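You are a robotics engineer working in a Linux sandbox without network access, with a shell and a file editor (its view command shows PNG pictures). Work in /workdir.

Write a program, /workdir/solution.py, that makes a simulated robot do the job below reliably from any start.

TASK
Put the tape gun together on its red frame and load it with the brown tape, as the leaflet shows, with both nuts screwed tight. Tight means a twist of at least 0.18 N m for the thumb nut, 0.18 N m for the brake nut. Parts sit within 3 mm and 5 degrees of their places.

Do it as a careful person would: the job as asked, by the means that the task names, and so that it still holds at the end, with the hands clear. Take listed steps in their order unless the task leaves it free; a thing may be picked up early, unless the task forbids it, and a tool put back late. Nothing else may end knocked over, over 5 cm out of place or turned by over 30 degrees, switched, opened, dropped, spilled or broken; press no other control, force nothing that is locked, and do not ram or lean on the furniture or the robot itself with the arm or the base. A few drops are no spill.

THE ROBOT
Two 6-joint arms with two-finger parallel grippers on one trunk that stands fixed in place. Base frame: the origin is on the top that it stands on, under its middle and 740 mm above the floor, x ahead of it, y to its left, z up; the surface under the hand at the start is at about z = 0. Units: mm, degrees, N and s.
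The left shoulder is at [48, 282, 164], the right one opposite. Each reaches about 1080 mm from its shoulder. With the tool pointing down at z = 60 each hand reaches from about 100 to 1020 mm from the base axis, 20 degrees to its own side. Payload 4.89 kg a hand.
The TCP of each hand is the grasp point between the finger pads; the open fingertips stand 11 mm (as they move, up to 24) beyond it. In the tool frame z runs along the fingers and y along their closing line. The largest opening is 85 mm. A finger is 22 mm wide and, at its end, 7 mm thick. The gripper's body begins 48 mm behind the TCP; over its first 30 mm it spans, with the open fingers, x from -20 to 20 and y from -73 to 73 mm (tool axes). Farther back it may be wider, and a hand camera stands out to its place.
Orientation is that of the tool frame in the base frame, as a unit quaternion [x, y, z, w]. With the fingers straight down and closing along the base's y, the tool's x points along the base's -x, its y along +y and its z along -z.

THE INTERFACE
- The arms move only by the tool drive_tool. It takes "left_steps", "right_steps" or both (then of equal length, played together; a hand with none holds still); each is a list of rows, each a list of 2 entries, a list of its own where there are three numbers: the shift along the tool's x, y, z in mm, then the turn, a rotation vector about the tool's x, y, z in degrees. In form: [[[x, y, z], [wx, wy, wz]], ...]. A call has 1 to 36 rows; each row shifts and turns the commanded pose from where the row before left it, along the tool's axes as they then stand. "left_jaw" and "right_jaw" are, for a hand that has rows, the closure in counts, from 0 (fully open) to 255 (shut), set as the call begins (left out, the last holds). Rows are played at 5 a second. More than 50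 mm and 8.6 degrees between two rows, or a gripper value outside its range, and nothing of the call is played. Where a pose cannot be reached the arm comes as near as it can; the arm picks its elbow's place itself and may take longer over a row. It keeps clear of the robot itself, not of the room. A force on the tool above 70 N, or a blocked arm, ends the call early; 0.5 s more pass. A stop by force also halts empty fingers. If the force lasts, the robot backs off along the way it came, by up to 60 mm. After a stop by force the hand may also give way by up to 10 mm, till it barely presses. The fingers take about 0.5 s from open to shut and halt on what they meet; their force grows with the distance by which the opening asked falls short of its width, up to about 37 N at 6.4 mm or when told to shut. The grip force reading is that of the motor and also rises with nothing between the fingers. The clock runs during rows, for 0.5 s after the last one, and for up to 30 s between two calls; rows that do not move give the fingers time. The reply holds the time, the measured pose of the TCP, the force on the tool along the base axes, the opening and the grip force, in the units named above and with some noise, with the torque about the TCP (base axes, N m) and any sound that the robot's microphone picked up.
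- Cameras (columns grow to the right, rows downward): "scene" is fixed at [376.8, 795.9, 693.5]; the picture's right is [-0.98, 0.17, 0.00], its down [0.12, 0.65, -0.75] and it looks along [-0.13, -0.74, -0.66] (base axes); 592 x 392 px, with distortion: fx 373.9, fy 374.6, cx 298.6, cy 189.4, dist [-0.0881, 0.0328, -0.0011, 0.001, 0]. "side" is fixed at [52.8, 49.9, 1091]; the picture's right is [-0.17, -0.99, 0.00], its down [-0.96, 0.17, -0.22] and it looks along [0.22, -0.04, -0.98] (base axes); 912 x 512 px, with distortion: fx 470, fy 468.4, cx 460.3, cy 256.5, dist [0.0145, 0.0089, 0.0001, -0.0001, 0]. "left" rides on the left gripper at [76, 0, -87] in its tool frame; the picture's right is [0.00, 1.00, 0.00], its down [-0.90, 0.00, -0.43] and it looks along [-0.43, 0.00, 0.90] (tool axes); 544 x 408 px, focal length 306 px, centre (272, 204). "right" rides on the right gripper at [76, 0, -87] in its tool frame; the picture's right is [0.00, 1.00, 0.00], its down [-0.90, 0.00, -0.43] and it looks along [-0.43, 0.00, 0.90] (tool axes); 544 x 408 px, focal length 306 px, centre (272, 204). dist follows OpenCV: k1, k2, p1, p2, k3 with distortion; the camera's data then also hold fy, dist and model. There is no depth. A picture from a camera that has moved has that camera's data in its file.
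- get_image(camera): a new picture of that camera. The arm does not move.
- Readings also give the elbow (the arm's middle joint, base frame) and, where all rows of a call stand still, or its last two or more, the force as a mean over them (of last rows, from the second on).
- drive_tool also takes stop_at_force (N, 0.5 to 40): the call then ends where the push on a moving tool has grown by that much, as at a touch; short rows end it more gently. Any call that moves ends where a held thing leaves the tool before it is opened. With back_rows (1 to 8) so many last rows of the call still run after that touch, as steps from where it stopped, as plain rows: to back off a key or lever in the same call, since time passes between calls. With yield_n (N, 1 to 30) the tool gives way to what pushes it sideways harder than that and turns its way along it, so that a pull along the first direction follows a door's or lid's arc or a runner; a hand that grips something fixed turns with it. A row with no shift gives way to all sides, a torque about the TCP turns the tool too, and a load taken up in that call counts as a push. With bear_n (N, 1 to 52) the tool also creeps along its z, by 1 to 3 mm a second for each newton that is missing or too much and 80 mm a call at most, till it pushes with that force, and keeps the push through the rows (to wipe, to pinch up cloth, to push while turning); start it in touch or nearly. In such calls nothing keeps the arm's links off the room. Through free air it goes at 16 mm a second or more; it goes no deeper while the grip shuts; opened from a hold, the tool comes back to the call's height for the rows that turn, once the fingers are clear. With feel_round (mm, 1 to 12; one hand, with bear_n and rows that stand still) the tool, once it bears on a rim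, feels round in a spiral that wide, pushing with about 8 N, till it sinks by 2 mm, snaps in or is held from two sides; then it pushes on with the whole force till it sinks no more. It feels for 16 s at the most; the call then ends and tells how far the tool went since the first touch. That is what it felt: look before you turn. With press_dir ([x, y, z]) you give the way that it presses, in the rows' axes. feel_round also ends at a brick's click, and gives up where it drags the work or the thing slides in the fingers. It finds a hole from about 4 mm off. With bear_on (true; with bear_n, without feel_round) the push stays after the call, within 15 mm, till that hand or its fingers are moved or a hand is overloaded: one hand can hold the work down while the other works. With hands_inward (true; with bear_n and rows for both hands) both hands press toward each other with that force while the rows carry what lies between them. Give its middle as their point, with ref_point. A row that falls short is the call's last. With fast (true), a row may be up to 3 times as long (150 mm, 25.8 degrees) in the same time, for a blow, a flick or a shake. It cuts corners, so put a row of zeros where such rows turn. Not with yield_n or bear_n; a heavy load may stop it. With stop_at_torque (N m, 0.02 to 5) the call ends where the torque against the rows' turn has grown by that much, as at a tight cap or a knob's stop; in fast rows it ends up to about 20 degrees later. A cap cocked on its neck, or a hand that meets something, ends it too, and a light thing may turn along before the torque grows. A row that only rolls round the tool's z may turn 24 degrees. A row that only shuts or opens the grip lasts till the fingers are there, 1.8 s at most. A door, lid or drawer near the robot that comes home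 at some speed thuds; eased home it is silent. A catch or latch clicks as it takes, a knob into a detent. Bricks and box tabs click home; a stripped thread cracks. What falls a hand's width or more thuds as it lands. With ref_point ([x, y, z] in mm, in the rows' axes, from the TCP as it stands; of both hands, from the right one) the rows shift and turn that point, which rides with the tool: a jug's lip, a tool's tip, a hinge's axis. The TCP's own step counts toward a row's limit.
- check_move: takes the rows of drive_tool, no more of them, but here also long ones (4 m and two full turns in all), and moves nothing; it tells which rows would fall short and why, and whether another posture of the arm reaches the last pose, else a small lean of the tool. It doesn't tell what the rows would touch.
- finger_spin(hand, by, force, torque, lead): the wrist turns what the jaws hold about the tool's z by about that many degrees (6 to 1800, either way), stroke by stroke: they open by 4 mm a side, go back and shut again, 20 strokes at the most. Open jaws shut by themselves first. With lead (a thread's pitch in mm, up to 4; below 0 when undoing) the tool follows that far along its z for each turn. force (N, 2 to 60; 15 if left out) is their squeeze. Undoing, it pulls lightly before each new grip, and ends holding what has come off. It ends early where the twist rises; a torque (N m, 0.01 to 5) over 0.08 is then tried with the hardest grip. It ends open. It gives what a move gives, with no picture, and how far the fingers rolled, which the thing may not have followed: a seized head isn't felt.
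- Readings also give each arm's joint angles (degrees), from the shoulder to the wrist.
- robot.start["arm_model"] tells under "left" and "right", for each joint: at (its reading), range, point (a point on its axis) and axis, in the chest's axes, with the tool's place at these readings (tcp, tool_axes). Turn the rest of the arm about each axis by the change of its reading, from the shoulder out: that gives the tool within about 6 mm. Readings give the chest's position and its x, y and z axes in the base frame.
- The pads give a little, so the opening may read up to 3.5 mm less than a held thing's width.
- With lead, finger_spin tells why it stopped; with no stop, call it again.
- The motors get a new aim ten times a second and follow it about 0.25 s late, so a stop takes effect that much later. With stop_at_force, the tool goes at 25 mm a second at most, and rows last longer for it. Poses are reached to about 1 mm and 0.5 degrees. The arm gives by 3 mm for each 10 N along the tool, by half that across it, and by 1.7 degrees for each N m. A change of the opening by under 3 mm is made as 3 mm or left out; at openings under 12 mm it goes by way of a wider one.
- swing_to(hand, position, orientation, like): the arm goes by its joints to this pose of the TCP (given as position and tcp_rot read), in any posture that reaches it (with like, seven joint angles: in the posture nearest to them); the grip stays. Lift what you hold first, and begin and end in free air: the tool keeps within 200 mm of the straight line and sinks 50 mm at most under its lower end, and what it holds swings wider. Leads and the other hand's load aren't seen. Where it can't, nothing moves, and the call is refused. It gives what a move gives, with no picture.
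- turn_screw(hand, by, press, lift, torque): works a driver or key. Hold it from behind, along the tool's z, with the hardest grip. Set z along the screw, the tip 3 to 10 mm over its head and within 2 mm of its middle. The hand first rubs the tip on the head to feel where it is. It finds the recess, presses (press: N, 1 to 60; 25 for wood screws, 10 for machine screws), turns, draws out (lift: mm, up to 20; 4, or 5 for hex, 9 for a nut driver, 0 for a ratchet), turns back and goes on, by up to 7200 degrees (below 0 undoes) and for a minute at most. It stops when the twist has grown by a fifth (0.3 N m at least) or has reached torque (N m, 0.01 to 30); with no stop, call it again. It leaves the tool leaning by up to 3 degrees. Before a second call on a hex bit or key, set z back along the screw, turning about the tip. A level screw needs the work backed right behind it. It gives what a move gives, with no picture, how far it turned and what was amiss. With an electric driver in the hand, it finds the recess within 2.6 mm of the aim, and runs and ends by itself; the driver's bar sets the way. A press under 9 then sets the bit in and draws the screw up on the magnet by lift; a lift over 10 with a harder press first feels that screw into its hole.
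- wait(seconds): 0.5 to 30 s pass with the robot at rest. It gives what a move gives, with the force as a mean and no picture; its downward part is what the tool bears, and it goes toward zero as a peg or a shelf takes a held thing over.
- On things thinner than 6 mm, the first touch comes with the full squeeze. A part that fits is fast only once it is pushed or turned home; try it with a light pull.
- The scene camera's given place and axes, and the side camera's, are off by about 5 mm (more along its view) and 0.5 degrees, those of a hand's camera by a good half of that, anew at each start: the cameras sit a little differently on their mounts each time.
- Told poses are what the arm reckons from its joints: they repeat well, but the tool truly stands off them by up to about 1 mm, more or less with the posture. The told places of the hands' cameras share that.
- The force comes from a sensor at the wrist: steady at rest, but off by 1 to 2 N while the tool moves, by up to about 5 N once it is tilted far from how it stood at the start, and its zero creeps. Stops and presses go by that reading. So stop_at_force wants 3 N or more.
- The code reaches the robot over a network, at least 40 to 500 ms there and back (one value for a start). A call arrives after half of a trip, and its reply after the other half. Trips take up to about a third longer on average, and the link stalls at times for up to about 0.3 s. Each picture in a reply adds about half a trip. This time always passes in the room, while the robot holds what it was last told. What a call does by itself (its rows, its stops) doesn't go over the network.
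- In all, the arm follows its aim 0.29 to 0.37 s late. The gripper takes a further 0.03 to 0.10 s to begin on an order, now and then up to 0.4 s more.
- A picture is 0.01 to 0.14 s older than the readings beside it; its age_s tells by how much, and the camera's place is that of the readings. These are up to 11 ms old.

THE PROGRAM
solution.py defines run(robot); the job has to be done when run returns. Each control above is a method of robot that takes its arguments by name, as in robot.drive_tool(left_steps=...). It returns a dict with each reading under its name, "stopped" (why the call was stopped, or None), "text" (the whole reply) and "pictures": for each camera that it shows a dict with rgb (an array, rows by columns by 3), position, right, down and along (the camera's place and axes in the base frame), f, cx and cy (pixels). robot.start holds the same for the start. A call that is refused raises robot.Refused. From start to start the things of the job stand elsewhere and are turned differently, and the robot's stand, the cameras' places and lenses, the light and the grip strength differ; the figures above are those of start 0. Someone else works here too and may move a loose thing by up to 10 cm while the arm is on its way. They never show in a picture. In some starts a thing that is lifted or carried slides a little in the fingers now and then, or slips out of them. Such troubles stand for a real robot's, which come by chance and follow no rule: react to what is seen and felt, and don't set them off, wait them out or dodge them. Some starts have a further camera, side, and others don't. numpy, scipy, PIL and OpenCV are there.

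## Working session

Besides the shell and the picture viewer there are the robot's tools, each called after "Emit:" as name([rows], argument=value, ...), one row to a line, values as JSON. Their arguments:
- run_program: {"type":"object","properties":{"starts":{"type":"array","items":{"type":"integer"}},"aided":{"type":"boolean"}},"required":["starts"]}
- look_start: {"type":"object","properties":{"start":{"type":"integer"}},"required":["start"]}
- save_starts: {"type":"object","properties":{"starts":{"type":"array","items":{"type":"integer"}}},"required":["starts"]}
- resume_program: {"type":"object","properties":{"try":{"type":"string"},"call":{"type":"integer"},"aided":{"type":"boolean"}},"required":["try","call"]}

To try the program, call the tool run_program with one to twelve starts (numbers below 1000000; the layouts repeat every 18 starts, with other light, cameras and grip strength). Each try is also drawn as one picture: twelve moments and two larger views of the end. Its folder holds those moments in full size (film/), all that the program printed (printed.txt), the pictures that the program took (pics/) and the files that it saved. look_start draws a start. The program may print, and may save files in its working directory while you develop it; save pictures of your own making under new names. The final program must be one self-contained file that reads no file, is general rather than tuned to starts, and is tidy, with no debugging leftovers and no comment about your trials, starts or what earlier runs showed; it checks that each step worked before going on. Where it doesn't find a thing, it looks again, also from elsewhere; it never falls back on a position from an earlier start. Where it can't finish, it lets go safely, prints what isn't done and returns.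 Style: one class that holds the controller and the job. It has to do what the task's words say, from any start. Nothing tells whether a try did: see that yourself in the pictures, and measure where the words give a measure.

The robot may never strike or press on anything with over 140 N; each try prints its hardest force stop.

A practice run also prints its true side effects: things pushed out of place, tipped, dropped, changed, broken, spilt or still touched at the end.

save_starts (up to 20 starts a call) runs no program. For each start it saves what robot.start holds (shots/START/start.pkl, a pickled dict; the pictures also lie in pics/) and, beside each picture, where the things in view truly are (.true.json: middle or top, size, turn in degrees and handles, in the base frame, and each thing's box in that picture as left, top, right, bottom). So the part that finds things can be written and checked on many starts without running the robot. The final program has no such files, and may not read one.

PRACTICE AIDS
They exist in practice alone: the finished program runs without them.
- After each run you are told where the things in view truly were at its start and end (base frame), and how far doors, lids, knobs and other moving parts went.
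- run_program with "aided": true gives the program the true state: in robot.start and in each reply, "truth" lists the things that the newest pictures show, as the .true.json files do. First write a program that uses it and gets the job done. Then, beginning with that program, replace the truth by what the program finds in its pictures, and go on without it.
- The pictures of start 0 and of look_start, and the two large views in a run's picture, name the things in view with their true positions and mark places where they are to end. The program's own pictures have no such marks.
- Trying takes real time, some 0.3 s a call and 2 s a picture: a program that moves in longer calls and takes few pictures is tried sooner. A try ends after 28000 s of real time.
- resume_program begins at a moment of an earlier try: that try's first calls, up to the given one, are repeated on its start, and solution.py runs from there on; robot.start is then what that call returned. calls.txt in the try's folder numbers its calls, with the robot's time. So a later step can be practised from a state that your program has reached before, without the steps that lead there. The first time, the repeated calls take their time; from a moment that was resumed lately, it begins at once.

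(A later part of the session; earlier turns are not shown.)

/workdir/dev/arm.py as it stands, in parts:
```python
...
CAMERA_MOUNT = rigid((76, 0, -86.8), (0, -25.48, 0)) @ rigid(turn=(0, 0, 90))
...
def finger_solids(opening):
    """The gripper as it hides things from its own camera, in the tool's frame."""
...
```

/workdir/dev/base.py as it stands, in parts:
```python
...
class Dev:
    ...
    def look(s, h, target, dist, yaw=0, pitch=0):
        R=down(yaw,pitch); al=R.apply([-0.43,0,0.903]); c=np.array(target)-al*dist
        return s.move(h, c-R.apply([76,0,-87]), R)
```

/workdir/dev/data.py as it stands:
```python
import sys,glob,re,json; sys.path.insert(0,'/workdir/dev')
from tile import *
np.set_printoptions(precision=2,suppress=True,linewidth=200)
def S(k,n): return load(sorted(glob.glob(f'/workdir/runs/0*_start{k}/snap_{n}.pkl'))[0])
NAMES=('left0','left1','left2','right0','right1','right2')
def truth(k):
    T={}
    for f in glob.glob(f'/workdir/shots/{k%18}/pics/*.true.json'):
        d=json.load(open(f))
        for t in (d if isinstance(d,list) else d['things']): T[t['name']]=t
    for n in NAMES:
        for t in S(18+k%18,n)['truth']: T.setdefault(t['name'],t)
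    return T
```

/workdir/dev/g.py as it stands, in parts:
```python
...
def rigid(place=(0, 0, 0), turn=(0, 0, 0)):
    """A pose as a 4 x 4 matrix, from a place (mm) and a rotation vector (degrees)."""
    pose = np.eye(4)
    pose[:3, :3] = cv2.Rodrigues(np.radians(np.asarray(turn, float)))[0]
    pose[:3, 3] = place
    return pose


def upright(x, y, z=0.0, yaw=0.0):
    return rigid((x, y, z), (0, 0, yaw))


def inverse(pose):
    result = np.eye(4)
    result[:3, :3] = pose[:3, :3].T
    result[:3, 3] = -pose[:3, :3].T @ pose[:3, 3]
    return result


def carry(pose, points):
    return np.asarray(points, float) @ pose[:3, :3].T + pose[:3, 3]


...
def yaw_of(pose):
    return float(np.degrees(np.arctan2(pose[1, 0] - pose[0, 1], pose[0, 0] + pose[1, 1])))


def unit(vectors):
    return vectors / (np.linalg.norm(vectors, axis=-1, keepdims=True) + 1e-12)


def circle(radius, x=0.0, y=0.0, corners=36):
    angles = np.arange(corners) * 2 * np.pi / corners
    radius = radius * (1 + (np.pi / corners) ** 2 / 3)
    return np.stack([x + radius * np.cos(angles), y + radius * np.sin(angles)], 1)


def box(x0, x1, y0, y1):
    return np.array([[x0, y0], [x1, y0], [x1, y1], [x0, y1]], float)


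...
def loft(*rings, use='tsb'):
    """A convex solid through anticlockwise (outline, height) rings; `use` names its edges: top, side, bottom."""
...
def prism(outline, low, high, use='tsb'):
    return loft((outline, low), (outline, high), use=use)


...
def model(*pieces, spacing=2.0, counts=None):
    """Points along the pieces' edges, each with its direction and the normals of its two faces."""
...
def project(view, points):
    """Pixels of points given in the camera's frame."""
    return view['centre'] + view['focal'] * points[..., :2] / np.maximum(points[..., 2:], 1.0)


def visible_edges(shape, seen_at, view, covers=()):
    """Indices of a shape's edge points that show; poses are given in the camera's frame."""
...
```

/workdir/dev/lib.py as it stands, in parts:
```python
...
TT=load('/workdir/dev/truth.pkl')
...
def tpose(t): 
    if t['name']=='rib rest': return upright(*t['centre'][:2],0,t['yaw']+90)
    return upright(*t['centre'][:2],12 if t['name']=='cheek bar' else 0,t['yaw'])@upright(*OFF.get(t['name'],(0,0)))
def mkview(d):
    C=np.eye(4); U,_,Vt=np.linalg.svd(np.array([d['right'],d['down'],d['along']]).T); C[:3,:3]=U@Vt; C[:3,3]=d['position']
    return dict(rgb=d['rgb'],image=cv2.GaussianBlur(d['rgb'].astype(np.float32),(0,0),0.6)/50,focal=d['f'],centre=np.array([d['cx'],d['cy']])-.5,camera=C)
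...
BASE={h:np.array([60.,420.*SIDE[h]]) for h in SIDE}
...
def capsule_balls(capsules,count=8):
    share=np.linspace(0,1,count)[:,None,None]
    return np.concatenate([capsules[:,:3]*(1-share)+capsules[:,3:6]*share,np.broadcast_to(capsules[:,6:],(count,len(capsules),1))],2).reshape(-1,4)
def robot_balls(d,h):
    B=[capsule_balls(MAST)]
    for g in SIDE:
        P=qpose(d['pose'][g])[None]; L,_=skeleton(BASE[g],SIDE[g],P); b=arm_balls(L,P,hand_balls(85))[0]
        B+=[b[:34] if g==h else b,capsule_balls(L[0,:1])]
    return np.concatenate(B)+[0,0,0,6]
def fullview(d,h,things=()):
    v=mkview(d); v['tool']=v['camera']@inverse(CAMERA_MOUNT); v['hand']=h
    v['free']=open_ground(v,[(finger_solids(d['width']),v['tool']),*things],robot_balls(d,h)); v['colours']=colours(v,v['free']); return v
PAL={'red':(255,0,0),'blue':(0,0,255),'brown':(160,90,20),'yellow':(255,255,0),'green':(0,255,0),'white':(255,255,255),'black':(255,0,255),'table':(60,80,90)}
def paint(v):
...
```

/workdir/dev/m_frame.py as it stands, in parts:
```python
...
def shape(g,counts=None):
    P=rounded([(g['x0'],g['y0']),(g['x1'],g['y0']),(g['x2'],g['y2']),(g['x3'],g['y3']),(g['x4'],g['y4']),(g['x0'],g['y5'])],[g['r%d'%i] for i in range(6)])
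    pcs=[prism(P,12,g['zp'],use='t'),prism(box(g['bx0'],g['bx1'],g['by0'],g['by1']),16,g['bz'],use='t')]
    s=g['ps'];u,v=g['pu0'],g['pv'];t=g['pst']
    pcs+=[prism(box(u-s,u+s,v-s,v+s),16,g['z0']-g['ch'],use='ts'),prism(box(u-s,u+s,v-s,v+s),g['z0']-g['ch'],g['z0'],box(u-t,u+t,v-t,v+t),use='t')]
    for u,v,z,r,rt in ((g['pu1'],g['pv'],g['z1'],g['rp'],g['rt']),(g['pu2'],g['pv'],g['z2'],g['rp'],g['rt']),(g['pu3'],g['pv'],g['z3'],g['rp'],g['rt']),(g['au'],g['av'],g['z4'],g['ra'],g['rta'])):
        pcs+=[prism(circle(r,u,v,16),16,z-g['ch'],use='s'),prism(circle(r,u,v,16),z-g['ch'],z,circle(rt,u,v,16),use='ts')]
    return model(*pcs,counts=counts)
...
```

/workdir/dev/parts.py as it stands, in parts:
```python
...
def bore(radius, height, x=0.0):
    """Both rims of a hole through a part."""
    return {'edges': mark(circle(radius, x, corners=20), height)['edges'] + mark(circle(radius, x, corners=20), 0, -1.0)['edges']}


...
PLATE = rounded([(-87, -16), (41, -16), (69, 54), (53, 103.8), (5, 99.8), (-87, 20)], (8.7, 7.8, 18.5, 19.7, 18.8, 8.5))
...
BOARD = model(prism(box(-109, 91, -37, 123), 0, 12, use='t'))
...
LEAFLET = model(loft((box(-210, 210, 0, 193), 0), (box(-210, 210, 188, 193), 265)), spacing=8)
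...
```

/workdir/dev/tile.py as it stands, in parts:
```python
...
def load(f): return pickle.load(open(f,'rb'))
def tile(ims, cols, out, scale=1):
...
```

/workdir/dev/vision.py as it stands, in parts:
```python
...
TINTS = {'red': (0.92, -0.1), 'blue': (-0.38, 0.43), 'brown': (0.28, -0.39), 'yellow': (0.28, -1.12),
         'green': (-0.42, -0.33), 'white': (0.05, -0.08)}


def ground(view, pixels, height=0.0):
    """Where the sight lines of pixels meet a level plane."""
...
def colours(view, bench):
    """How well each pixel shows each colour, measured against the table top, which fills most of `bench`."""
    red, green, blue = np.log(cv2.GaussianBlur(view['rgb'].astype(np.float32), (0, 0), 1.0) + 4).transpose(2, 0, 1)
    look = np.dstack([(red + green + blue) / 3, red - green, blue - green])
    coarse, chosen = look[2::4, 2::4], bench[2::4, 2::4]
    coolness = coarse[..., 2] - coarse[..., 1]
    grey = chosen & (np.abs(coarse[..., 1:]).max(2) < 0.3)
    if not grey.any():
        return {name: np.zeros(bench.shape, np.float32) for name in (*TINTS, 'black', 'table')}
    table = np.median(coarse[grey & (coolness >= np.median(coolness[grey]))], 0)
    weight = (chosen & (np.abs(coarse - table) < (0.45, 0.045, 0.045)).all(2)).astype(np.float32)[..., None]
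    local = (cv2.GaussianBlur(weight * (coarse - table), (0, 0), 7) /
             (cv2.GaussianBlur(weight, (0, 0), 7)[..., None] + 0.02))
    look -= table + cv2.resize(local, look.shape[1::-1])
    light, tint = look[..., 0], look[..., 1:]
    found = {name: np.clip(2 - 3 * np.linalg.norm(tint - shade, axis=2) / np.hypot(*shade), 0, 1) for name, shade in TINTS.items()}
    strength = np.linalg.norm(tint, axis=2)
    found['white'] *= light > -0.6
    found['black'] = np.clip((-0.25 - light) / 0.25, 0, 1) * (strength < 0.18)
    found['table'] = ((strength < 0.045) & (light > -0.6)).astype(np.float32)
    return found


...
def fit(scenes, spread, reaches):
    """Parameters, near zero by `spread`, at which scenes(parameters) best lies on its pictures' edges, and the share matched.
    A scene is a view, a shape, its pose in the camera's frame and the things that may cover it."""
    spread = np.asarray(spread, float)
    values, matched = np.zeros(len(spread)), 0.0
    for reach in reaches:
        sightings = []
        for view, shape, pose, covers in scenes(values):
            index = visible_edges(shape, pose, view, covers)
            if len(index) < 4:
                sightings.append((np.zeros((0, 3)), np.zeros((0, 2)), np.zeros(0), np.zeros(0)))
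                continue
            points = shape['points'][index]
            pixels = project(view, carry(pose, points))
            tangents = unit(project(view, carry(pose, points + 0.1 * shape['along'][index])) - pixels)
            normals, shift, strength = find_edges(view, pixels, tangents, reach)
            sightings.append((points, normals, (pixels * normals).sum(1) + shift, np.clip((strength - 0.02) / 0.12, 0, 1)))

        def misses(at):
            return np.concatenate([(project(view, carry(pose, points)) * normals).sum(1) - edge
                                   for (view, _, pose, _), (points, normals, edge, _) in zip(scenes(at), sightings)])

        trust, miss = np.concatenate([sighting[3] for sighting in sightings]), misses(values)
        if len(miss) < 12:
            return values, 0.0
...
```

View /workdir/pics/a.png

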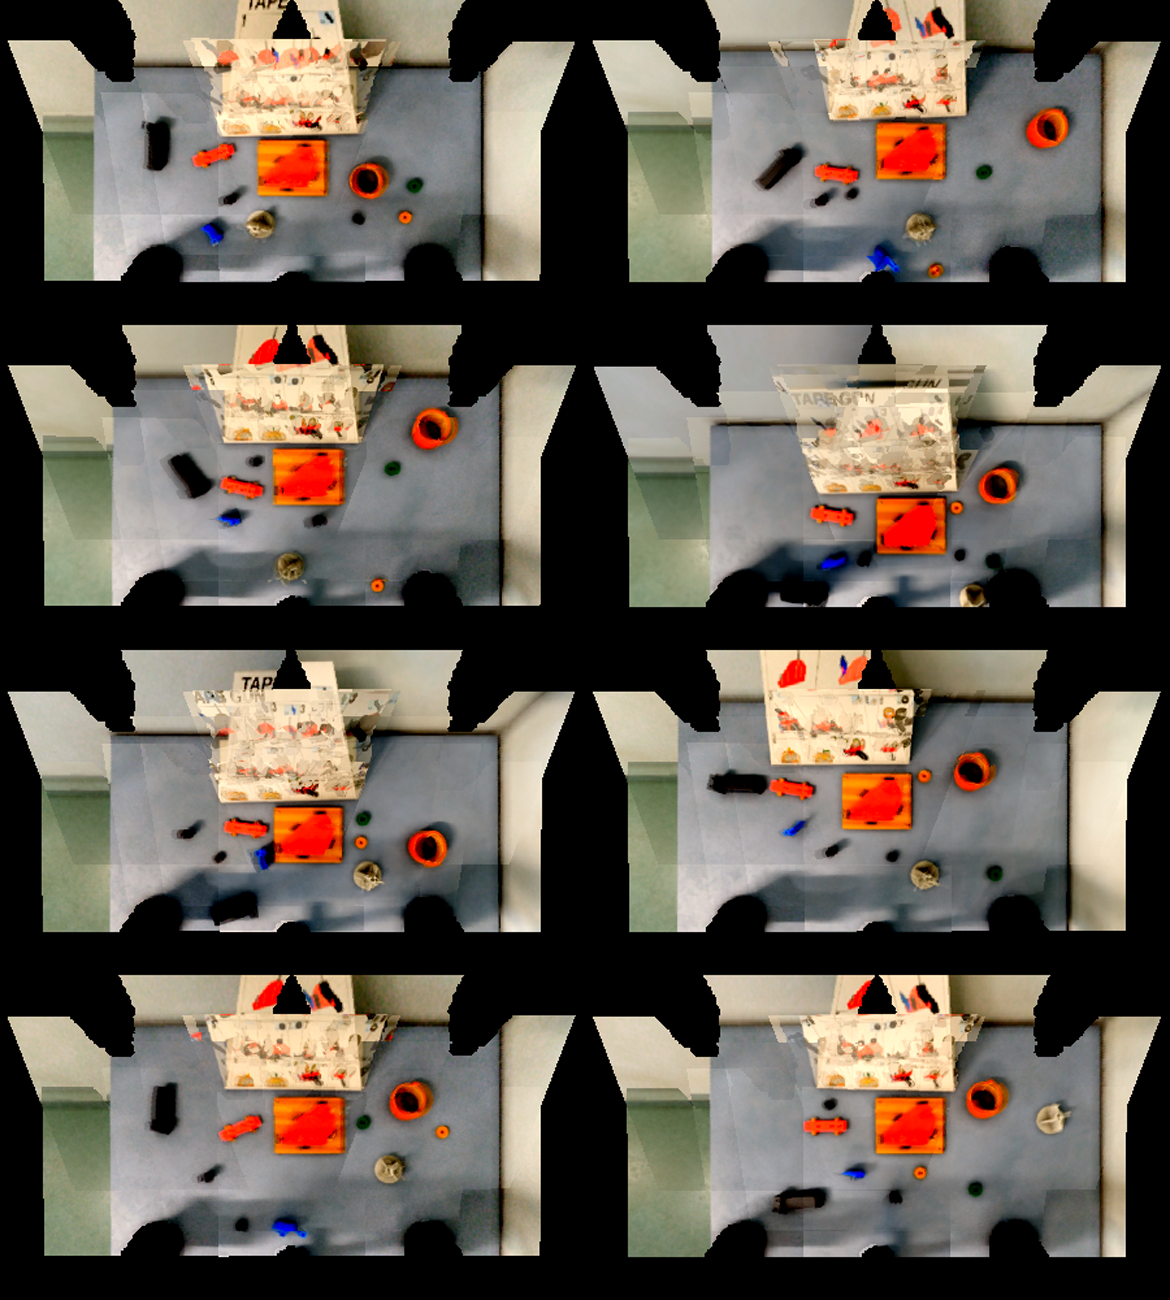

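```bash
cd /workdir; python3 - <<'E'
s=open('dev/vision.py').read()
s=s.replace("""        return {name: np.zeros(bench.shape, np.float32) for name in (*TINTS, 'black', 'table')}
    table = np.median(coarse[grey & (coolness >= np.median(coolness[grey]))], 0)
    weight = (chosen & (np.abs(coarse - table) < (0.45, 0.045, 0.045)).all(2)).astype(np.float32)[..., None]
    local = (cv2.GaussianBlur(weight * (coarse - table), (0, 0), 7) /
             (cv2.GaussianBlur(weight, (0, 0), 7)[..., None] + 0.02))
    look -= table + cv2.resize(local, look.shape[1::-1])
    light, tint = look[..., 0], look[..., 1:]
    found = {name: np.clip(2 - 3 * np.linalg.norm(tint - shade, axis=2) / np.hypot(*shade), 0, 1) for name, shade in TINTS.items()}
    strength = np.linalg.norm(tint, axis=2)
    found['white'] *= light > -0.6
    found['black'] = np.clip((-0.25 - light) / 0.25, 0, 1) * (strength < 0.18)
    found['table'] = ((strength < 0.045) & (light > -0.6)).astype(np.float32)
    return found
""","""        grey = ~grey
    look -= np.median(coarse[grey & (coolness >= np.median(coolness[grey]))], 0)
    weight = (chosen & (np.abs(coarse) < (0.45, 0.045, 0.045)).all(2)).astype(np.float32)[..., None]
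    local = cv2.GaussianBlur(weight * coarse, (0, 0), 7) / (cv2.GaussianBlur(weight, (0, 0), 7)[..., None] + 0.02)
    light, tint = np.split(look - cv2.resize(local, look.shape[1::-1]), [1], 2)
    found = {name: np.clip(2 - 3 * np.linalg.norm(tint - shade, axis=2) / np.hypot(*shade), 0, 1).astype(np.float32)
             for name, shade in TINTS.items()}
    found['white'] *= light[..., 0] > -0.6
    found['black'] = np.clip((-0.25 - light[..., 0]) / 0.25, 0, 1) * (np.linalg.norm(tint, axis=2) < 0.18)
    found['paper'] = np.clip((look[..., 1] - look[..., 2]) / 0.05 - 0.5, 0, 1)
    found['look'] = look
    return found


def from_above(view, colour, height=0.0):
    \"\"\"One of a view's colours on the grid MAP at a height, and where on the grid it is seen.\"\"\"
    points = np.dstack([MAP, np.full(MAP.shape[:2], height)])
    pixels = project(view, carry(inverse(view['camera']), points)).astype(np.float32)
    return [cv2.remap(layer.astype(np.float32), pixels, None, cv2.INTER_NEAREST) for layer in (view['colours'][colour], view['free'])]


def best_place(views, colour, height, regions):
    \"\"\"The upright pose at which weighted outlines best cover a colour at a height, and its score.\"\"\"
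    maps, seen = np.array([from_above(view, colour, height) for view in views]).transpose(1, 0, 2, 3)
    shown, best = (maps * seen).sum(0) / (seen.sum(0) + 0.01), []
    for yaw in range(-180, 180, 4):
        kernel = np.zeros((141, 141), np.float32)
        for outline, weight in regions:
            corners = outline @ upright(0, 0, 0, yaw)[:2, :2].T / CELL + 70
            mask = cv2.fillConvexPoly(0 * kernel, np.round(corners[:, ::-1] * 8).astype(np.int32), 1, shift=3)
            kernel += weight * mask / mask.sum()
        scores = cv2.filter2D(shown, -1, kernel, borderType=cv2.BORDER_CONSTANT)
        best.append((float(scores.max()), *MAP.reshape(-1, 2)[scores.argmax()], yaw))
    score, x, y, yaw = max(best)
    return upright(x, y, 0, yaw), score


def table_edge(views, axis, sign, beyond):
    \"\"\"How far the table reaches along sign * axis, past `beyond`, and whether a wall stands there rather than green floor.\"\"\"
    looks, seen = (np.moveaxis(np.array(layers), 1 + axis, 0)[::sign] for layers in zip(*(from_above(view, 'look') for view in views)))
    places, both = sign * np.moveaxis(MAP[..., axis], axis, 0)[::sign, 0], (seen[3:] * seen[:-3])[..., None]
    steps = (np.clip((looks[3:] - looks[:-3]) * (1, 4, 4), -0.3, 0.3) * both).sum((1, 2)) / (both.sum((1, 2)) + 60)
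    edge = np.argmax(np.linalg.norm(steps, axis=1) * (places[:-3] > beyond))
    outside = looks[edge + 6:edge + 25][seen[edge + 6:edge + 25] > 0]
    return places[edge], len(outside) == 0 or np.median(outside[:, 1]) > -0.02
""")
s=s.replace("""'white': (0.05, -0.08)}
""","""'white': (0.05, -0.08)}
CELL = 4.0
MAP = np.dstack(np.meshgrid(np.arange(-100, 1000, CELL), np.arange(-900, 900, CELL), indexing='ij'))
""")
open('dev/vision.py','w').write(s)
s=open('dev/lib.py').read()
s=s.replace(",'table':(60,80,90)","").replace("B+=[b[:34] if g==h else b,capsule_balls(L[0,:1])]","B+=[b[:34] if g==h else b,capsule_balls(L[0,:1]),[[*BASE[g],0,78]]]")
open('dev/lib.py','w').write(s)
E
cat > /tmp/m.py <<'E'
import sys,time; sys.path.insert(0,'/workdir/dev')
from lib import *
for k in range(18,36):
    t=time.time()
    V=[fullview(S(k,n),n[:-1]) for n in NAMES]; T=TT[k%18]
    F,s=best_place(V,'red',16,[(PLATE,1),(box(-109,91,-37,123),-1)])
    L,s2=best_place(V,'paper',0,[(box(-210,210,0,50),1),(box(-210,210,-20,0),-.5),(box(210,240,0,25),-.4),(box(-240,-210,0,25),-.4)])
    e=inverse(tpose(T['tape gun frame']))@F; e2=inverse(tpose(T['leaflet']))@L
    V=[fullview(S(k,n),n[:-1],[(LEAFLET['solids'],L),(BOARD['solids'],F)]) for n in NAMES]
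    c=T['tape gun frame']['centre']
    w=[table_edge(V,a,sg,sg*F[a,3]+150) for a,sg in ((0,1),(1,1),(1,-1))]
    print(k,e[:2,3].round(),round(yaw_of(e)),round(s,2),'|',e2[:2,3].round(),round(yaw_of(e2)),round(s2,2),'|',[(int(x[0]-d),bool(x[1])) for x,d in zip(w,(c[0],c[1],-c[1]))],round(time.time()-t,1))
E
python3 /tmp/m.py
```

```text
18 [1. 2.] -2 0.52 | [ 778. -255.] 85 0.67 | [(299, True), (602, True), (578, True)] 1.9
19 [1. 0.] -2 0.52 | [623.   9.] -96 0.67 | [(301, True), (602, True), (586, True)] 1.9
20 [-1.  0.] -2 0.51 | [ 836. -341.] 83 0.71 | [(293, True), (608, True), (592, True)] 1.9
21 [-1.  0.] -2 0.52 | [ -30. -184.] -6 0.67 | [(297, True), (596, True), (584, True)] 1.9
22 [-3. -2.] 2 0.52 | [ 731. -240.] 86 0.72 | [(295, True), (602, True), (574, True)] 1.8
23 [3. 0.] -2 0.53 | [715.  43.] -92 0.67 | [(301, True), (604, True), (584, True)] 1.9
24 [5. 2.] -2 0.53 | [ 645. -157.] -87 0.6 | [(311, True), (606, True), (586, True)] 1.9
25 [1. 0.] -2 0.52 | [ 865. -286.] 87 0.7 | [(301, True), (610, True), (578, True)] 1.8
26 [-3.  0.] -2 0.52 | [ 609. -294.] -86 0.67 | [(293, True), (606, True), (570, True)] 1.9
27 [-1.  0.] -2 0.53 | [652. 111.] -100 0.65 | [(297, True), (600, True), (580, True)] 1.9
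28 [-1.  0.] -2 0.52 | [634.  20.] -94 0.7 | [(301, True), (600, True), (580, True)] 2.1
29 [ 3. -6.] 2 0.51 | [634.  62.] -94 0.65 | [(291, True), (600, True), (584, True)] 2.0
30 [-3.  0.] -2 0.53 | [703. -24.] -99 0.71 | [(109, True), (606, True), (582, True)] 1.9
31 [3. 2.] -2 0.53 | [721.  98.] -97 0.68 | [(299, True), (604, True), (580, True)] 2.0
32 [1. 4.] -2 0.51 | [ 791. -344.] 83 0.69 | [(301, True), (598, True), (582, True)] 1.9
33 [3. 4.] -2 0.52 | [ 773. -287.] 87 0.68 | [(113, True), (600, True), (592, True)] 1.8
34 [1. 0.] -2 0.53 | [ 701. -189.] 86 0.7 | [(297, True), (606, True), (186, True)] 1.8
35 [5. 4.] 2 0.53 | [652.  34.] -93 0.69 | [(113, True), (606, True), (578, True)] 1.8
```

```bash
cd /workdir; sed -i 's|shown, best = (maps \* seen).sum(0) / (seen.sum(0) + 0.01), \[\]|shown, best = ((maps * seen).sum(0) + 0.05) / (seen.sum(0) + 0.1), []|; s|borderType=cv2.BORDER_CONSTANT)|borderType=cv2.BORDER_REPLICATE)|; s|len(outside) == 0 or np.median(outside\[:, 1\]) > -0.02|np.median(outside,0)|' dev/vision.py; sed -i 's|bool(x\[1\])|x[1].round(2).tolist()|; s|x\[1\].round(2)|x[1].astype(float).round(2)|' /tmp/m.py; python3 /tmp/m.py
```

```text
18 [1. 2.] -2 0.51 | [  95. -195.] -3 0.65 | [(299, [0.32, 0.05, -0.07]), (602, [0.17, -0.01, -0.06]), (578, [0.39, 0.03, -0.04])] 1.9
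19 [1. 0.] -2 0.51 | [ -56. -192.] 0 0.62 | [(301, [0.24, 0.03, -0.05]), (602, [0.18, -0.0, -0.06]), (586, [0.32, 0.03, -0.05])] 1.8
20 [-1.  0.] -2 0.5 | [  94. -210.] -9 0.61 | [(293, [0.24, 0.03, -0.07]), (608, [0.3, -0.01, -0.06]), (592, [0.47, 0.03, -0.05])] 1.8
21 [-1.  0.] -2 0.51 | [ -30. -184.] -6 0.66 | [(297, [0.23, 0.03, -0.06]), (596, [0.2, -0.01, -0.06]), (584, [0.34, 0.03, -0.05])] 1.8
22 [-3. -2.] 2 0.51 | [-37. -16.] -6 0.53 | [(295, [0.26, 0.03, -0.05]), (602, [0.09, -0.02, -0.05]), (574, [0.34, 0.03, -0.05])] 1.8
23 [3. 0.] -2 0.52 | [44.  4.] 8 0.58 | [(301, [0.13, 0.02, -0.04]), (604, [0.18, -0.01, -0.06]), (584, [0.37, 0.03, -0.05])] 1.8
24 [5. 2.] -2 0.52 | [ -51. -149.] -19 0.53 | [(311, [0.33, 0.03, -0.05]), (606, [0.17, -0.0, -0.06]), (586, [0.36, 0.03, -0.05])] 1.9
25 [1. 0.] -2 0.51 | [ 183. -178.] 7 0.63 | [(297, [0.27, 0.05, -0.07]), (610, [0.12, -0.01, -0.06]), (586, [0.38, 0.03, -0.05])] 1.8
26 [-3.  0.] -2 0.51 | [ 5. -2.] 2 0.57 | [(317, [0.22, 0.02, -0.05]), (606, [0.14, -0.01, -0.06]), (582, [0.35, 0.03, -0.05])] 1.7
27 [-1.  0.] -2 0.52 | [ -46. -149.] -20 0.58 | [(297, [0.35, 0.03, -0.05]), (600, [0.1, -0.01, -0.06]), (580, [0.38, 0.03, -0.05])] 1.8
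28 [-1.  0.] -2 0.52 | [-38. -36.] -174 0.58 | [(301, [0.21, 0.03, -0.06]), (600, [0.06, -0.01, -0.06]), (580, [0.36, 0.03, -0.05])] 1.8
29 [ 3. -6.] 2 0.5 | [ 30. -10.] 6 0.56 | [(291, [0.25, 0.02, -0.05]), (600, [0.18, -0.01, -0.06]), (584, [0.38, 0.03, -0.05])] 1.9
30 [-3.  0.] -2 0.52 | [ 3. -4.] 1 0.66 | [(297, [0.09, 0.02, -0.05]), (606, [0.2, -0.01, -0.06]), (590, [0.46, 0.03, -0.05])] 1.8
31 [3. 2.] -2 0.53 | [47. -2.] 7 0.6 | [(299, [0.21, 0.03, -0.05]), (604, [0.14, -0.01, -0.06]), (580, [0.37, 0.03, -0.05])] 1.8
32 [1. 4.] -2 0.5 | [0. 2.] -1 0.63 | [(301, [0.14, 0.02, -0.05]), (598, [0.24, -0.01, -0.06]), (582, [0.4, 0.03, -0.05])] 1.7
33 [3. 4.] -2 0.52 | [-0.  3.] -1 0.57 | [(321, [0.2, 0.02, -0.05]), (600, [0.08, -0.01, -0.06]), (592, [0.38, 0.03, -0.05])] 1.7
34 [1. 0.] -2 0.52 | [ -63. -172.] -6 0.6 | [(297, [0.35, 0.03, -0.06]), (606, [0.18, -0.01, -0.05]), (578, [0.31, 0.03, -0.05])] 1.7
35 [5. 4.] 2 0.52 | [ 9. -1.] 3 0.59 | [(329, [0.26, 0.03, -0.05]), (606, [0.04, -0.01, -0.06]), (578, [0.31, 0.03, -0.05])] 1.8
```

```bash
cd /workdir; python3 - <<'E'
s=open('dev/vision.py').read()
s=s.replace("shown, best = ((maps * seen).sum(0) + 0.05) / (seen.sum(0) + 0.1), []","shown, best = np.where(seen.any(0), np.where(seen > 0, maps, 1).min(0), 0.5).astype(np.float32), []")
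s=s.replace("np.median(outside,0)","np.percentile(outside[:,1],[25,50])")
s=s.replace("(look[..., 1] - look[..., 2]) / 0.05 - 0.5, 0, 1)","np.linalg.norm(look[..., 1:], axis=2) / 0.03 - 1, 0, 1) * (look[..., 0] > -0.1)")
open('dev/vision.py','w').write(s)
E
sed -i 's/round(2).tolist/round(3).tolist/' /tmp/m.py; cat >> /tmp/m.py <<'E'
out=[]
for k in (18,19,20,25,27,34):
    V=[fullview(S(k,n),n[:-1]) for n in NAMES]
    maps, seen = np.array([from_above(view,'paper',0) for view in V]).transpose(1, 0, 2, 3)
    out.append((255*np.where(seen.any(0), np.where(seen > 0, maps, 1).min(0), 0.5)).astype(np.uint8)[::-1,::-1])
tile(out,3,'/workdir/pics/a.png')
E
python3 /tmp/m.py
```

```text
18 [5. 2.] 6 0.43 | [-610. -227.] 89 0.58 | [(299, [0.024, 0.051]), (598, [0.001, 0.021]), (578, [0.022, 0.026])] 1.9
19 [1. 0.] -2 0.42 | [ 631. -244.] -84 0.6 | [(301, [0.016, 0.025]), (602, [-0.016, -0.006]), (586, [0.02, 0.026])] 1.9
20 [3. 0.] 6 0.39 | [-596. -234.] 91 0.68 | [(293, [0.017, 0.033]), (604, [0.006, 0.017]), (592, [0.02, 0.026])] 1.8
21 [3. 0.] 6 0.43 | [-546. -267.] 94 0.55 | [(297, [0.02, 0.033]), (592, [-0.002, 0.017]), (584, [0.022, 0.026])] 1.9
22 [-3.  2.] -2 0.43 | [-113.  244.] 2 0.55 | [(295, [0.024, 0.031]), (602, [-0.025, -0.016]), (574, [0.025, 0.028])] 1.9
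23 [3. 0.] -2 0.44 | [-473. -310.] 92 0.61 | [(301, [0.015, 0.023]), (332, [0.003, 0.011]), (584, [0.022, 0.026])] 1.9
24 [5. 2.] -2 0.47 | [-26. 359.] -131 0.49 | [(311, [0.011, 0.018]), (606, [-0.02, -0.006]), (586, [0.023, 0.027])] 1.8
25 [5. 4.] 6 0.42 | [-4. -2.] -1 0.58 | [(301, [0.02, 0.025]), (610, [-0.021, -0.013]), (586, [0.023, 0.027])] 1.8
26 [1. 4.] 6 0.42 | [-7. -6.] -2 0.55 | [(317, [0.018, 0.021]), (606, [-0.023, -0.013]), (582, [0.024, 0.029])] 1.7
27 [-1.  0.] -2 0.44 | [-189.  208.] -100 0.56 | [(297, [0.014, 0.025]), (600, [-0.018, -0.008]), (580, [0.024, 0.028])] 1.8
28 [-1.  0.] -2 0.43 | [-2. -4.] -2 0.58 | [(313, [0.022, 0.025]), (600, [-0.021, -0.012]), (580, [0.028, 0.031])] 1.8
29 [ 7. -2.] 6 0.41 | [-558. -245.] 90 0.56 | [(291, [0.019, 0.046]), (596, [-0.006, 0.016]), (584, [0.022, 0.027])] 1.8
30 [-3.  0.] -2 0.43 | [225. 333.] -55 0.71 | [(109, [0.002, 0.017]), (606, [-0.02, -0.012]), (590, [0.027, 0.03])] 1.8
31 [3. 2.] -2 0.45 | [-233.  201.] -81 0.63 | [(299, [0.022, 0.033]), (604, [-0.021, -0.011]), (580, [0.027, 0.03])] 1.7
32 [5. 4.] 6 0.42 | [265. 317.] -61 0.65 | [(113, [0.001, 0.018]), (598, [-0.018, -0.01]), (582, [0.021, 0.025])] 1.7
33 [7. 4.] 2 0.44 | [236. 424.] -73 0.72 | [(113, [0.003, 0.023]), (600, [-0.024, -0.014]), (592, [0.022, 0.027])] 1.8
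34 [9. 4.] 6 0.44 | [-91. 224.] 2 0.45 | [(309, [0.02, 0.023]), (606, [-0.021, -0.011]), (578, [0.023, 0.026])] 1.8
35 [5. 4.] 2 0.44 | [-3. -6.] -5 0.55 | [(329, [0.025, 0.029]), (606, [-0.02, -0.011]), (578, [0.027, 0.03])] 1.8
```

View /workdir/pics/a.png

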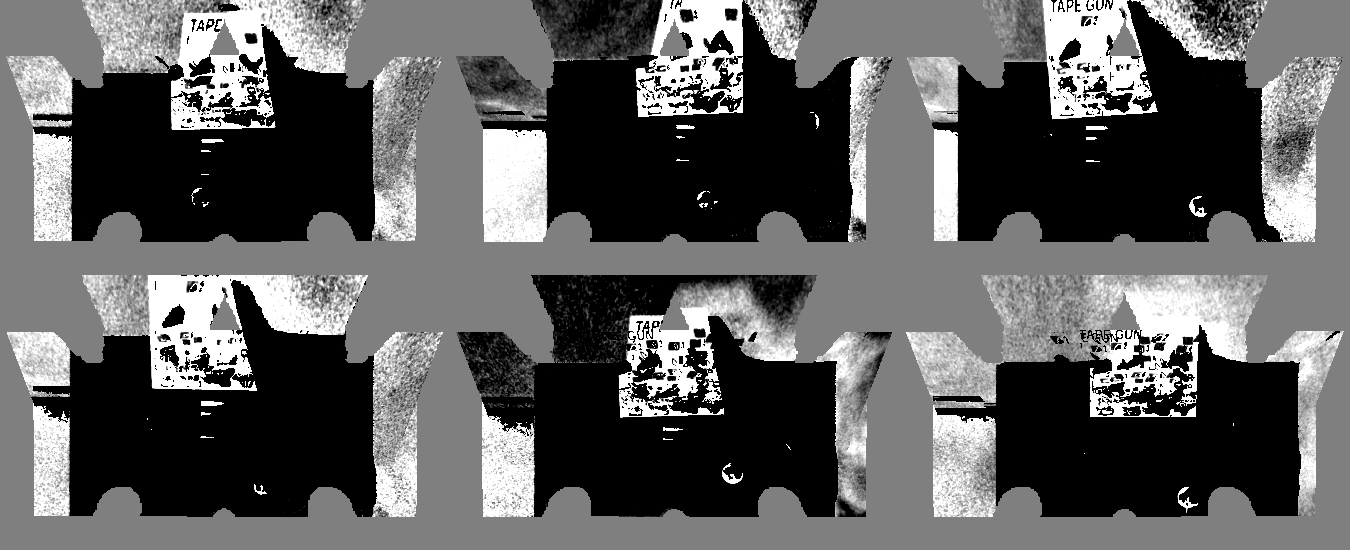

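```bash
cd /workdir; python3 - <<'E'
s=open('dev/vision.py').read()
s=s.replace("np.linalg.norm(look[..., 1:], axis=2) / 0.03 - 1, 0, 1) * (look[..., 0] > -0.1)","np.linalg.norm(look[..., 1:], axis=2) / 0.03 - 1, 0, 1)").replace("'paper'","'any'")
s=s.replace("shown, best = np.where(seen.any(0), np.where(seen > 0, maps, 1).min(0), 0.5).astype(np.float32), []","shown, best = np.where(seen.any(0), np.where(seen > 0, maps, 1).min(0), 0.5).astype(np.float32), []")
s=s.replace("range(-180, 180, 4)","range(-180, 180, 3)")
open('dev/vision.py','w').write(s)
E
sed -i "s/'paper'/'any'/g; s/(box(-210,210,-20,0),-.5)/(box(-210,210,-14,-2),-.5)/; /^out=/,\$d" /tmp/m.py; python3 /tmp/m.py
```

```text
18 [5. 2.] 6 0.43 | [2. 2.] -1 0.8 | [(299, [0.02, 0.024]), (602, [-0.019, -0.01]), (578, [0.023, 0.027])] 2.3
19 [5. 4.] 3 0.41 | [7. 2.] 1 0.82 | [(301, [0.014, 0.017]), (602, [-0.015, -0.005]), (586, [0.024, 0.03])] 2.4
20 [3. 0.] 6 0.39 | [-3. -0.] 0 0.79 | [(297, [0.014, 0.019]), (608, [-0.018, -0.009]), (592, [0.021, 0.027])] 2.3
21 [3. 0.] 6 0.43 | [ 2. -4.] 0 0.86 | [(297, [0.017, 0.02]), (596, [-0.02, -0.012]), (584, [0.023, 0.027])] 2.3
22 [1. 2.] 3 0.43 | [-1.  0.] 0 0.86 | [(295, [0.022, 0.026]), (602, [-0.024, -0.016]), (574, [0.026, 0.029])] 2.3
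23 [3. 0.] -3 0.44 | [ 8. -1.] 2 0.78 | [(301, [0.012, 0.016]), (604, [-0.021, -0.01]), (584, [0.023, 0.027])] 2.2
24 [9. 2.] 3 0.47 | [11. -2.] 2 0.77 | [(299, [0.011, 0.017]), (606, [-0.02, -0.005]), (586, [0.025, 0.029])] 2.3
25 [5. 4.] 6 0.42 | [ 4. -1.] 1 0.82 | [(301, [0.02, 0.025]), (610, [-0.021, -0.013]), (586, [0.023, 0.027])] 2.3
26 [1. 4.] 6 0.42 | [-3. -2.] 0 0.79 | [(317, [0.018, 0.021]), (606, [-0.023, -0.013]), (582, [0.024, 0.029])] 2.3
27 [3. 0.] 3 0.43 | [-0. -3.] 1 0.85 | [(297, [0.012, 0.018]), (600, [-0.018, -0.008]), (580, [0.025, 0.029])] 2.2
28 [-1.  0.] -3 0.43 | [2. 0.] 0 0.85 | [(313, [0.022, 0.025]), (600, [-0.021, -0.012]), (580, [0.028, 0.031])] 2.1
29 [ 7. -2.] 6 0.41 | [ 2. -6.] 0 0.85 | [(291, [0.016, 0.02]), (600, [-0.021, -0.011]), (584, [0.024, 0.029])] 2.2
30 [-3.  0.] -3 0.43 | [-5.  1.] -1 0.81 | [(297, [0.018, 0.023]), (606, [-0.019, -0.011]), (590, [0.027, 0.03])] 2.3
31 [3. 2.] 3 0.45 | [ 3. -2.] 1 0.81 | [(299, [0.017, 0.026]), (604, [-0.021, -0.01]), (580, [0.027, 0.03])] 2.3
32 [5. 4.] 6 0.42 | [4. 2.] 0 0.86 | [(301, [0.015, 0.018]), (598, [-0.017, -0.009]), (582, [0.021, 0.025])] 2.2
33 [7. 4.] 3 0.44 | [4. 4.] 1 0.87 | [(321, [0.018, 0.023]), (600, [-0.023, -0.013]), (592, [0.023, 0.027])] 2.2
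34 [9. 4.] 6 0.44 | [ 5. -0.] 0 0.8 | [(297, [0.02, 0.023]), (606, [-0.021, -0.01]), (578, [0.024, 0.027])] 2.3
35 [5. 4.] 3 0.43 | [-3.  2.] -2 0.83 | [(329, [0.025, 0.029]), (606, [-0.02, -0.011]), (578, [0.027, 0.03])] 2.3
```

```bash
cd /workdir; python3 - <<'E'
s=open('dev/vision.py').read()
s=s.replace('''def best_place(views, colour, height, regions):
    """The upright pose at which weighted outlines best cover a colour at a height, and its score."""''','''def best_place(views, colour, height, regions, merge):
    """The upright pose at which weighted outlines best cover a colour at a height, merged over the views, and its score."""''')
s=s.replace("shown, best = np.where(seen.any(0), np.where(seen > 0, maps, 1).min(0), 0.5).astype(np.float32), []","shown, best = merge(np.ma.masked_array(maps, seen == 0), axis=0).filled(0.5).astype(np.float32), []")
s=s.replace("np.percentile(outside[:,1],[25,50])","len(outside) == 0 or np.percentile(outside[:, 1], 25) > -0.006")
open('dev/vision.py','w').write(s)
E
python3 - <<'E'
import sys; sys.path.insert(0,'/workdir/dev')
from tile import *
ims=[]
for k in range(4):
    d=load(f'/workdir/runs/004_start0/snap_grip_{k}.pkl')
    im=(255*(d['rgb']/255.)**.45).astype(np.uint8)[::-1,::-1]; ims.append(im)
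tile(ims,2,'/workdir/pics/a.png',1.2)
E
```

```text
(no output)
```

View /workdir/pics/a.png

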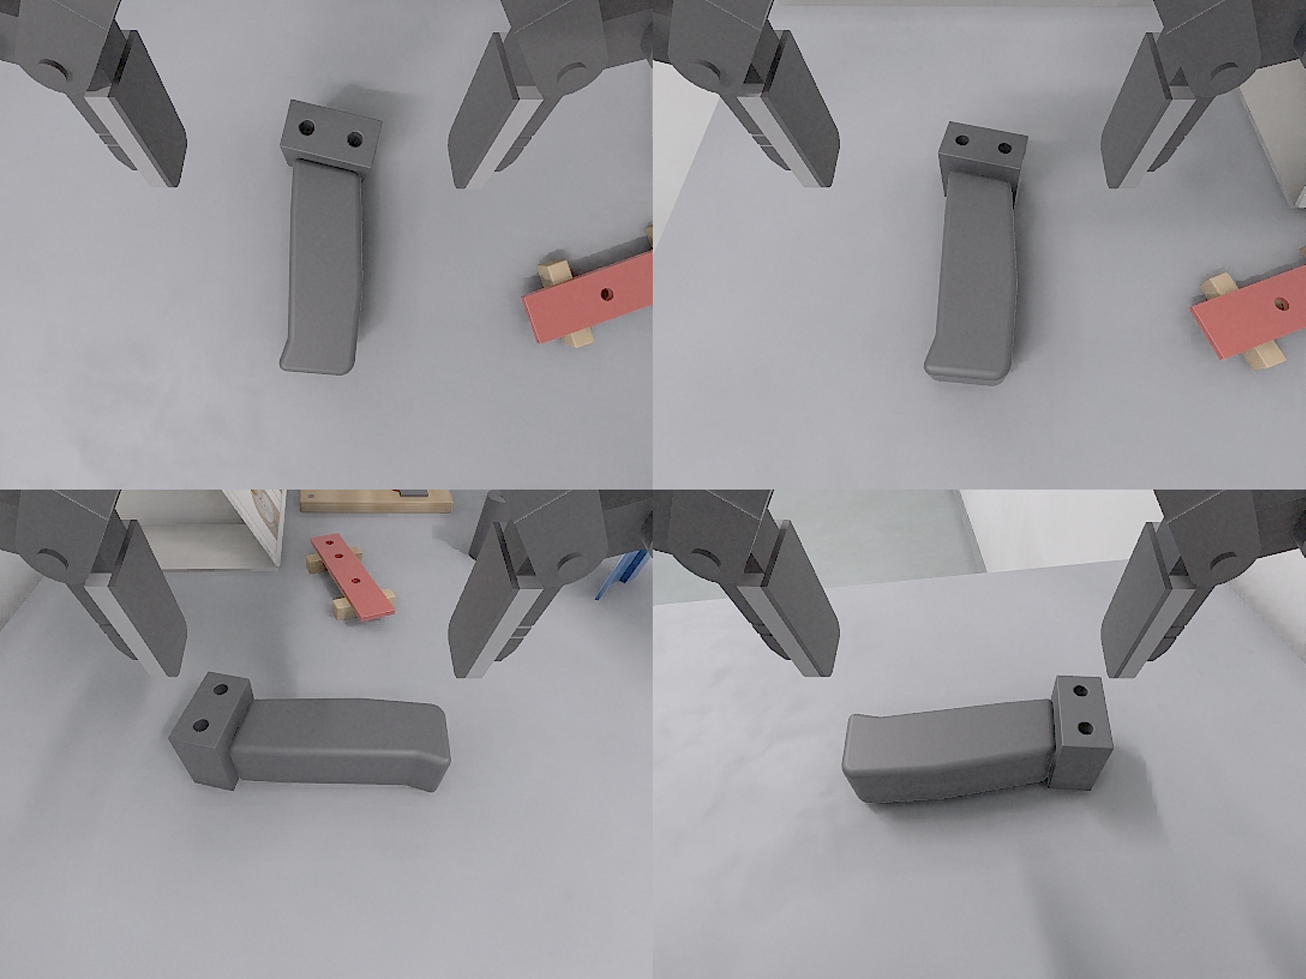

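```bash
cd /workdir; cat >> dev/lib.py <<'E'
def overlay(v,items,size=None,pad=12,gam=.5):
    """items: (shape, world pose, covers); returns a picture with the visible edge points"""
    P=[]
    for sh,pose,cov in items:
        at=inverse(v['camera'])@pose; P.append(project(v,carry(at,sh['points'][visible_edges(sh,at,v,cov)])))
    im=(255*(v['rgb']/255.)**gam).astype(np.uint8)
    if size and len(P[0]):
        lo,hi=P[0].min(0)-pad,P[0].max(0)+pad; s=size/(hi-lo).max(); lo=(lo+hi)/2-size/s/2
        im=cv2.warpAffine(im,np.array([[s,0,-lo[0]*s],[0,s,-lo[1]*s]]),(size,size),flags=cv2.INTER_CUBIC); P=[(p-lo)*s for p in P]
    elif size: im=cv2.resize(im,(size,size))
    for p,c in zip(P,[(0,255,0),(255,255,0),(0,255,255),(255,0,255)]*5):
        for q in p: cv2.circle(im,tuple(np.round(q*8).astype(int).tolist()),8 if size else 3,c,-1,cv2.LINE_AA,3)
    return im[::-1,::-1].copy()
MC0={'left':CAMERA_MOUNT@rigid([-2.08,1.31,3.68],[.07,-.36,-.1]),'right':CAMERA_MOUNT@rigid([-.28,-.25,-3.51],[-.06,-.1,-.2])}
def calview(d,h,M=MC0):
    v=mkview(d); v['tool']=v['camera']@inverse(CAMERA_MOUNT); v['tool'][:3,3]=d['pose'][h][0]; v['camera']=v['tool']@M[h]; v['hand']=h; return v
E
cat > /tmp/m.py <<'E'
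import sys; sys.path.insert(0,'/workdir/dev')
from lib import *
V=[calview(load(f'/workdir/runs/004_start0/snap_grip_{k}.pkl'),'left') for k in range(4)]
P=tpose(TT[0]['pistol grip'])
def bevelled(outline,low,high,r,use='tb'):
    o=np.asarray(outline,float); a=unit(o-np.roll(o,1,0)); b=np.roll(a,-1,0)
    n=(a+b)[:,::-1]*(-1,1)/(1+(a*b).sum(1))[:,None]
    return loft((o+r*n,low),(o+.3*r*n,low+.3*r),(o,low+r),(o,high-r),(o+.3*r*n,high-.3*r),(o+r*n,high),use=use)
def grip(g):
    H=[(g['ax'],-12),(g['bx'],-104),(g['cx'],-118),(g['dx'],g['dy']),(g['ex'],g['ey']),(g['fx'],-12)]
    H=[(g['ax'],-12),(g['bx'],-104),(g['dx'],-104),(g['ex'],g['ey']),(g['fx'],-12)]
    B=[(g['bx'],-104),(g['cx'],g['cy']),(g['gx'],g['gy']),(g['dx'],-104)]
    a=bevelled(H,g['lo'],g['hi'],g['r'])
    return [prism(box(g['x0'],g['x1'],-g['w'],g['w']),0,g['h']),bore(3.7,44),bore(3.7,44,24),
       a,bevelled(B,g['lo'],g['hi'],g['r'])]
G=dict(x0=-11,x1=35,w=12,h=44,r=3.5,lo=2,hi=40,ax=-5,bx=15,cx=13,cy=-120,gx=51,gy=-114,dx=50,ex=45.4,ey=-70,fx=30.2)
keys=list(G); cnt=model(*grip(G))['counts']
def scenes(x):
    sh=model(*grip({k:G[k]+a for k,a in zip(keys,x[3:])}),counts=cnt)
    return [(v,sh,inverse(v['camera'])@P@upright(x[0],x[1],0,x[2]),[(finger_solids(85),inverse(MC0['left']))]) for v in V]
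x,m=fit(scenes,[2,2,2]+[.02]*len(keys),(5,4,3))
P=P@upright(x[0],x[1],0,x[2]); print(x[:3],m)
x,m=fit(scenes,[2,2,2]+[.2,.2,.2,.2]+[2]*(len(keys)-4),(5,4,4,3,3,2,2,1.5))
print(x[:3],m,{k:round(G[k]+a,1) for k,a in zip(keys,x[3:])})
tile([overlay(v,[(sh,v['camera']@at,cov)],600) for v,sh,at,cov in scenes(x)],2,'/workdir/pics/a.png')
E
python3 /tmp/m.py
```

```text
Traceback (most recent call last):
  File "/tmp/m.py", line 17, in <module>
    keys=list(G); cnt=model(*grip(G))['counts']
                             ~~~~^^^
  File "/tmp/m.py", line 10, in grip
    H=[(g['ax'],-12),(g['bx'],-104),(g['cx'],-118),(g['dx'],g['dy']),(g['ex'],g['ey']),(g['fx'],-12)]
                                                            ~^^^^^^
KeyError: 'dy'
```

```bash
cd /workdir; sed -i "/(g\['cx'\],-118)/d" /tmp/m.py; python3 /tmp/m.py
```

```text
[ 0.75 -0.22  0.29] 0.492299522039299
[ 0.   -0.03  0.16] 0.5661178969729156 {'x0': np.float64(-11.0), 'x1': np.float64(35.0), 'w': np.float64(12.0), 'h': np.float64(44.0), 'r': np.float64(3.5), 'lo': np.float64(2.0), 'hi': np.float64(40.0), 'ax': np.float64(-5.0), 'bx': np.float64(15.0), 'cx': np.float64(13.0), 'cy': np.float64(-120.0), 'gx': np.float64(51.0), 'gy': np.float64(-114.0), 'dx': np.float64(50.0), 'ex': np.float64(45.4), 'ey': np.float64(-70.0), 'fx': np.float64(30.2)}
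```

```bash
cd /workdir; python3 - <<'E'
s=open('dev/vision.py').read()
s=s.replace("sightings.append((np.zeros((0, 3)), np.zeros((0, 2)), np.zeros(0), np.zeros(0)))","sightings.append((index[:0], np.zeros((0, 2)), np.zeros(0), np.zeros(0)))")
s=s.replace("sightings.append((points, normals,","sightings.append((index, normals,")
s=s.replace("""(project(view, carry(pose, points)) * normals).sum(1) - edge
                                   for (view, _, pose, _), (points, normals, edge, _) in""","""(project(view, carry(pose, shape['points'][index])) * normals).sum(1) - edge
                                   for (view, shape, pose, _), (index, normals, edge, _) in""")
open('dev/vision.py','w').write(s)
E
sed -i 's/round(G\[k\]+a,1)/round(float(G[k]+a),1)/' /tmp/m.py; python3 /tmp/m.py
```

```text
[ 0.74 -0.21  0.3 ] 0.5034519383961763
[-0.16  0.09 -0.06] 0.7427055702917772 {'x0': -10.6, 'x1': 35.0, 'w': 11.8, 'h': 43.5, 'r': 0.2, 'lo': 1.3, 'hi': 36.9, 'ax': -4.7, 'bx': 14.9, 'cx': 14.2, 'cy': -119.2, 'gx': 50.8, 'gy': -113.8, 'dx': 49.9, 'ex': 45.7, 'ey': -69.4, 'fx': 30.5}
```

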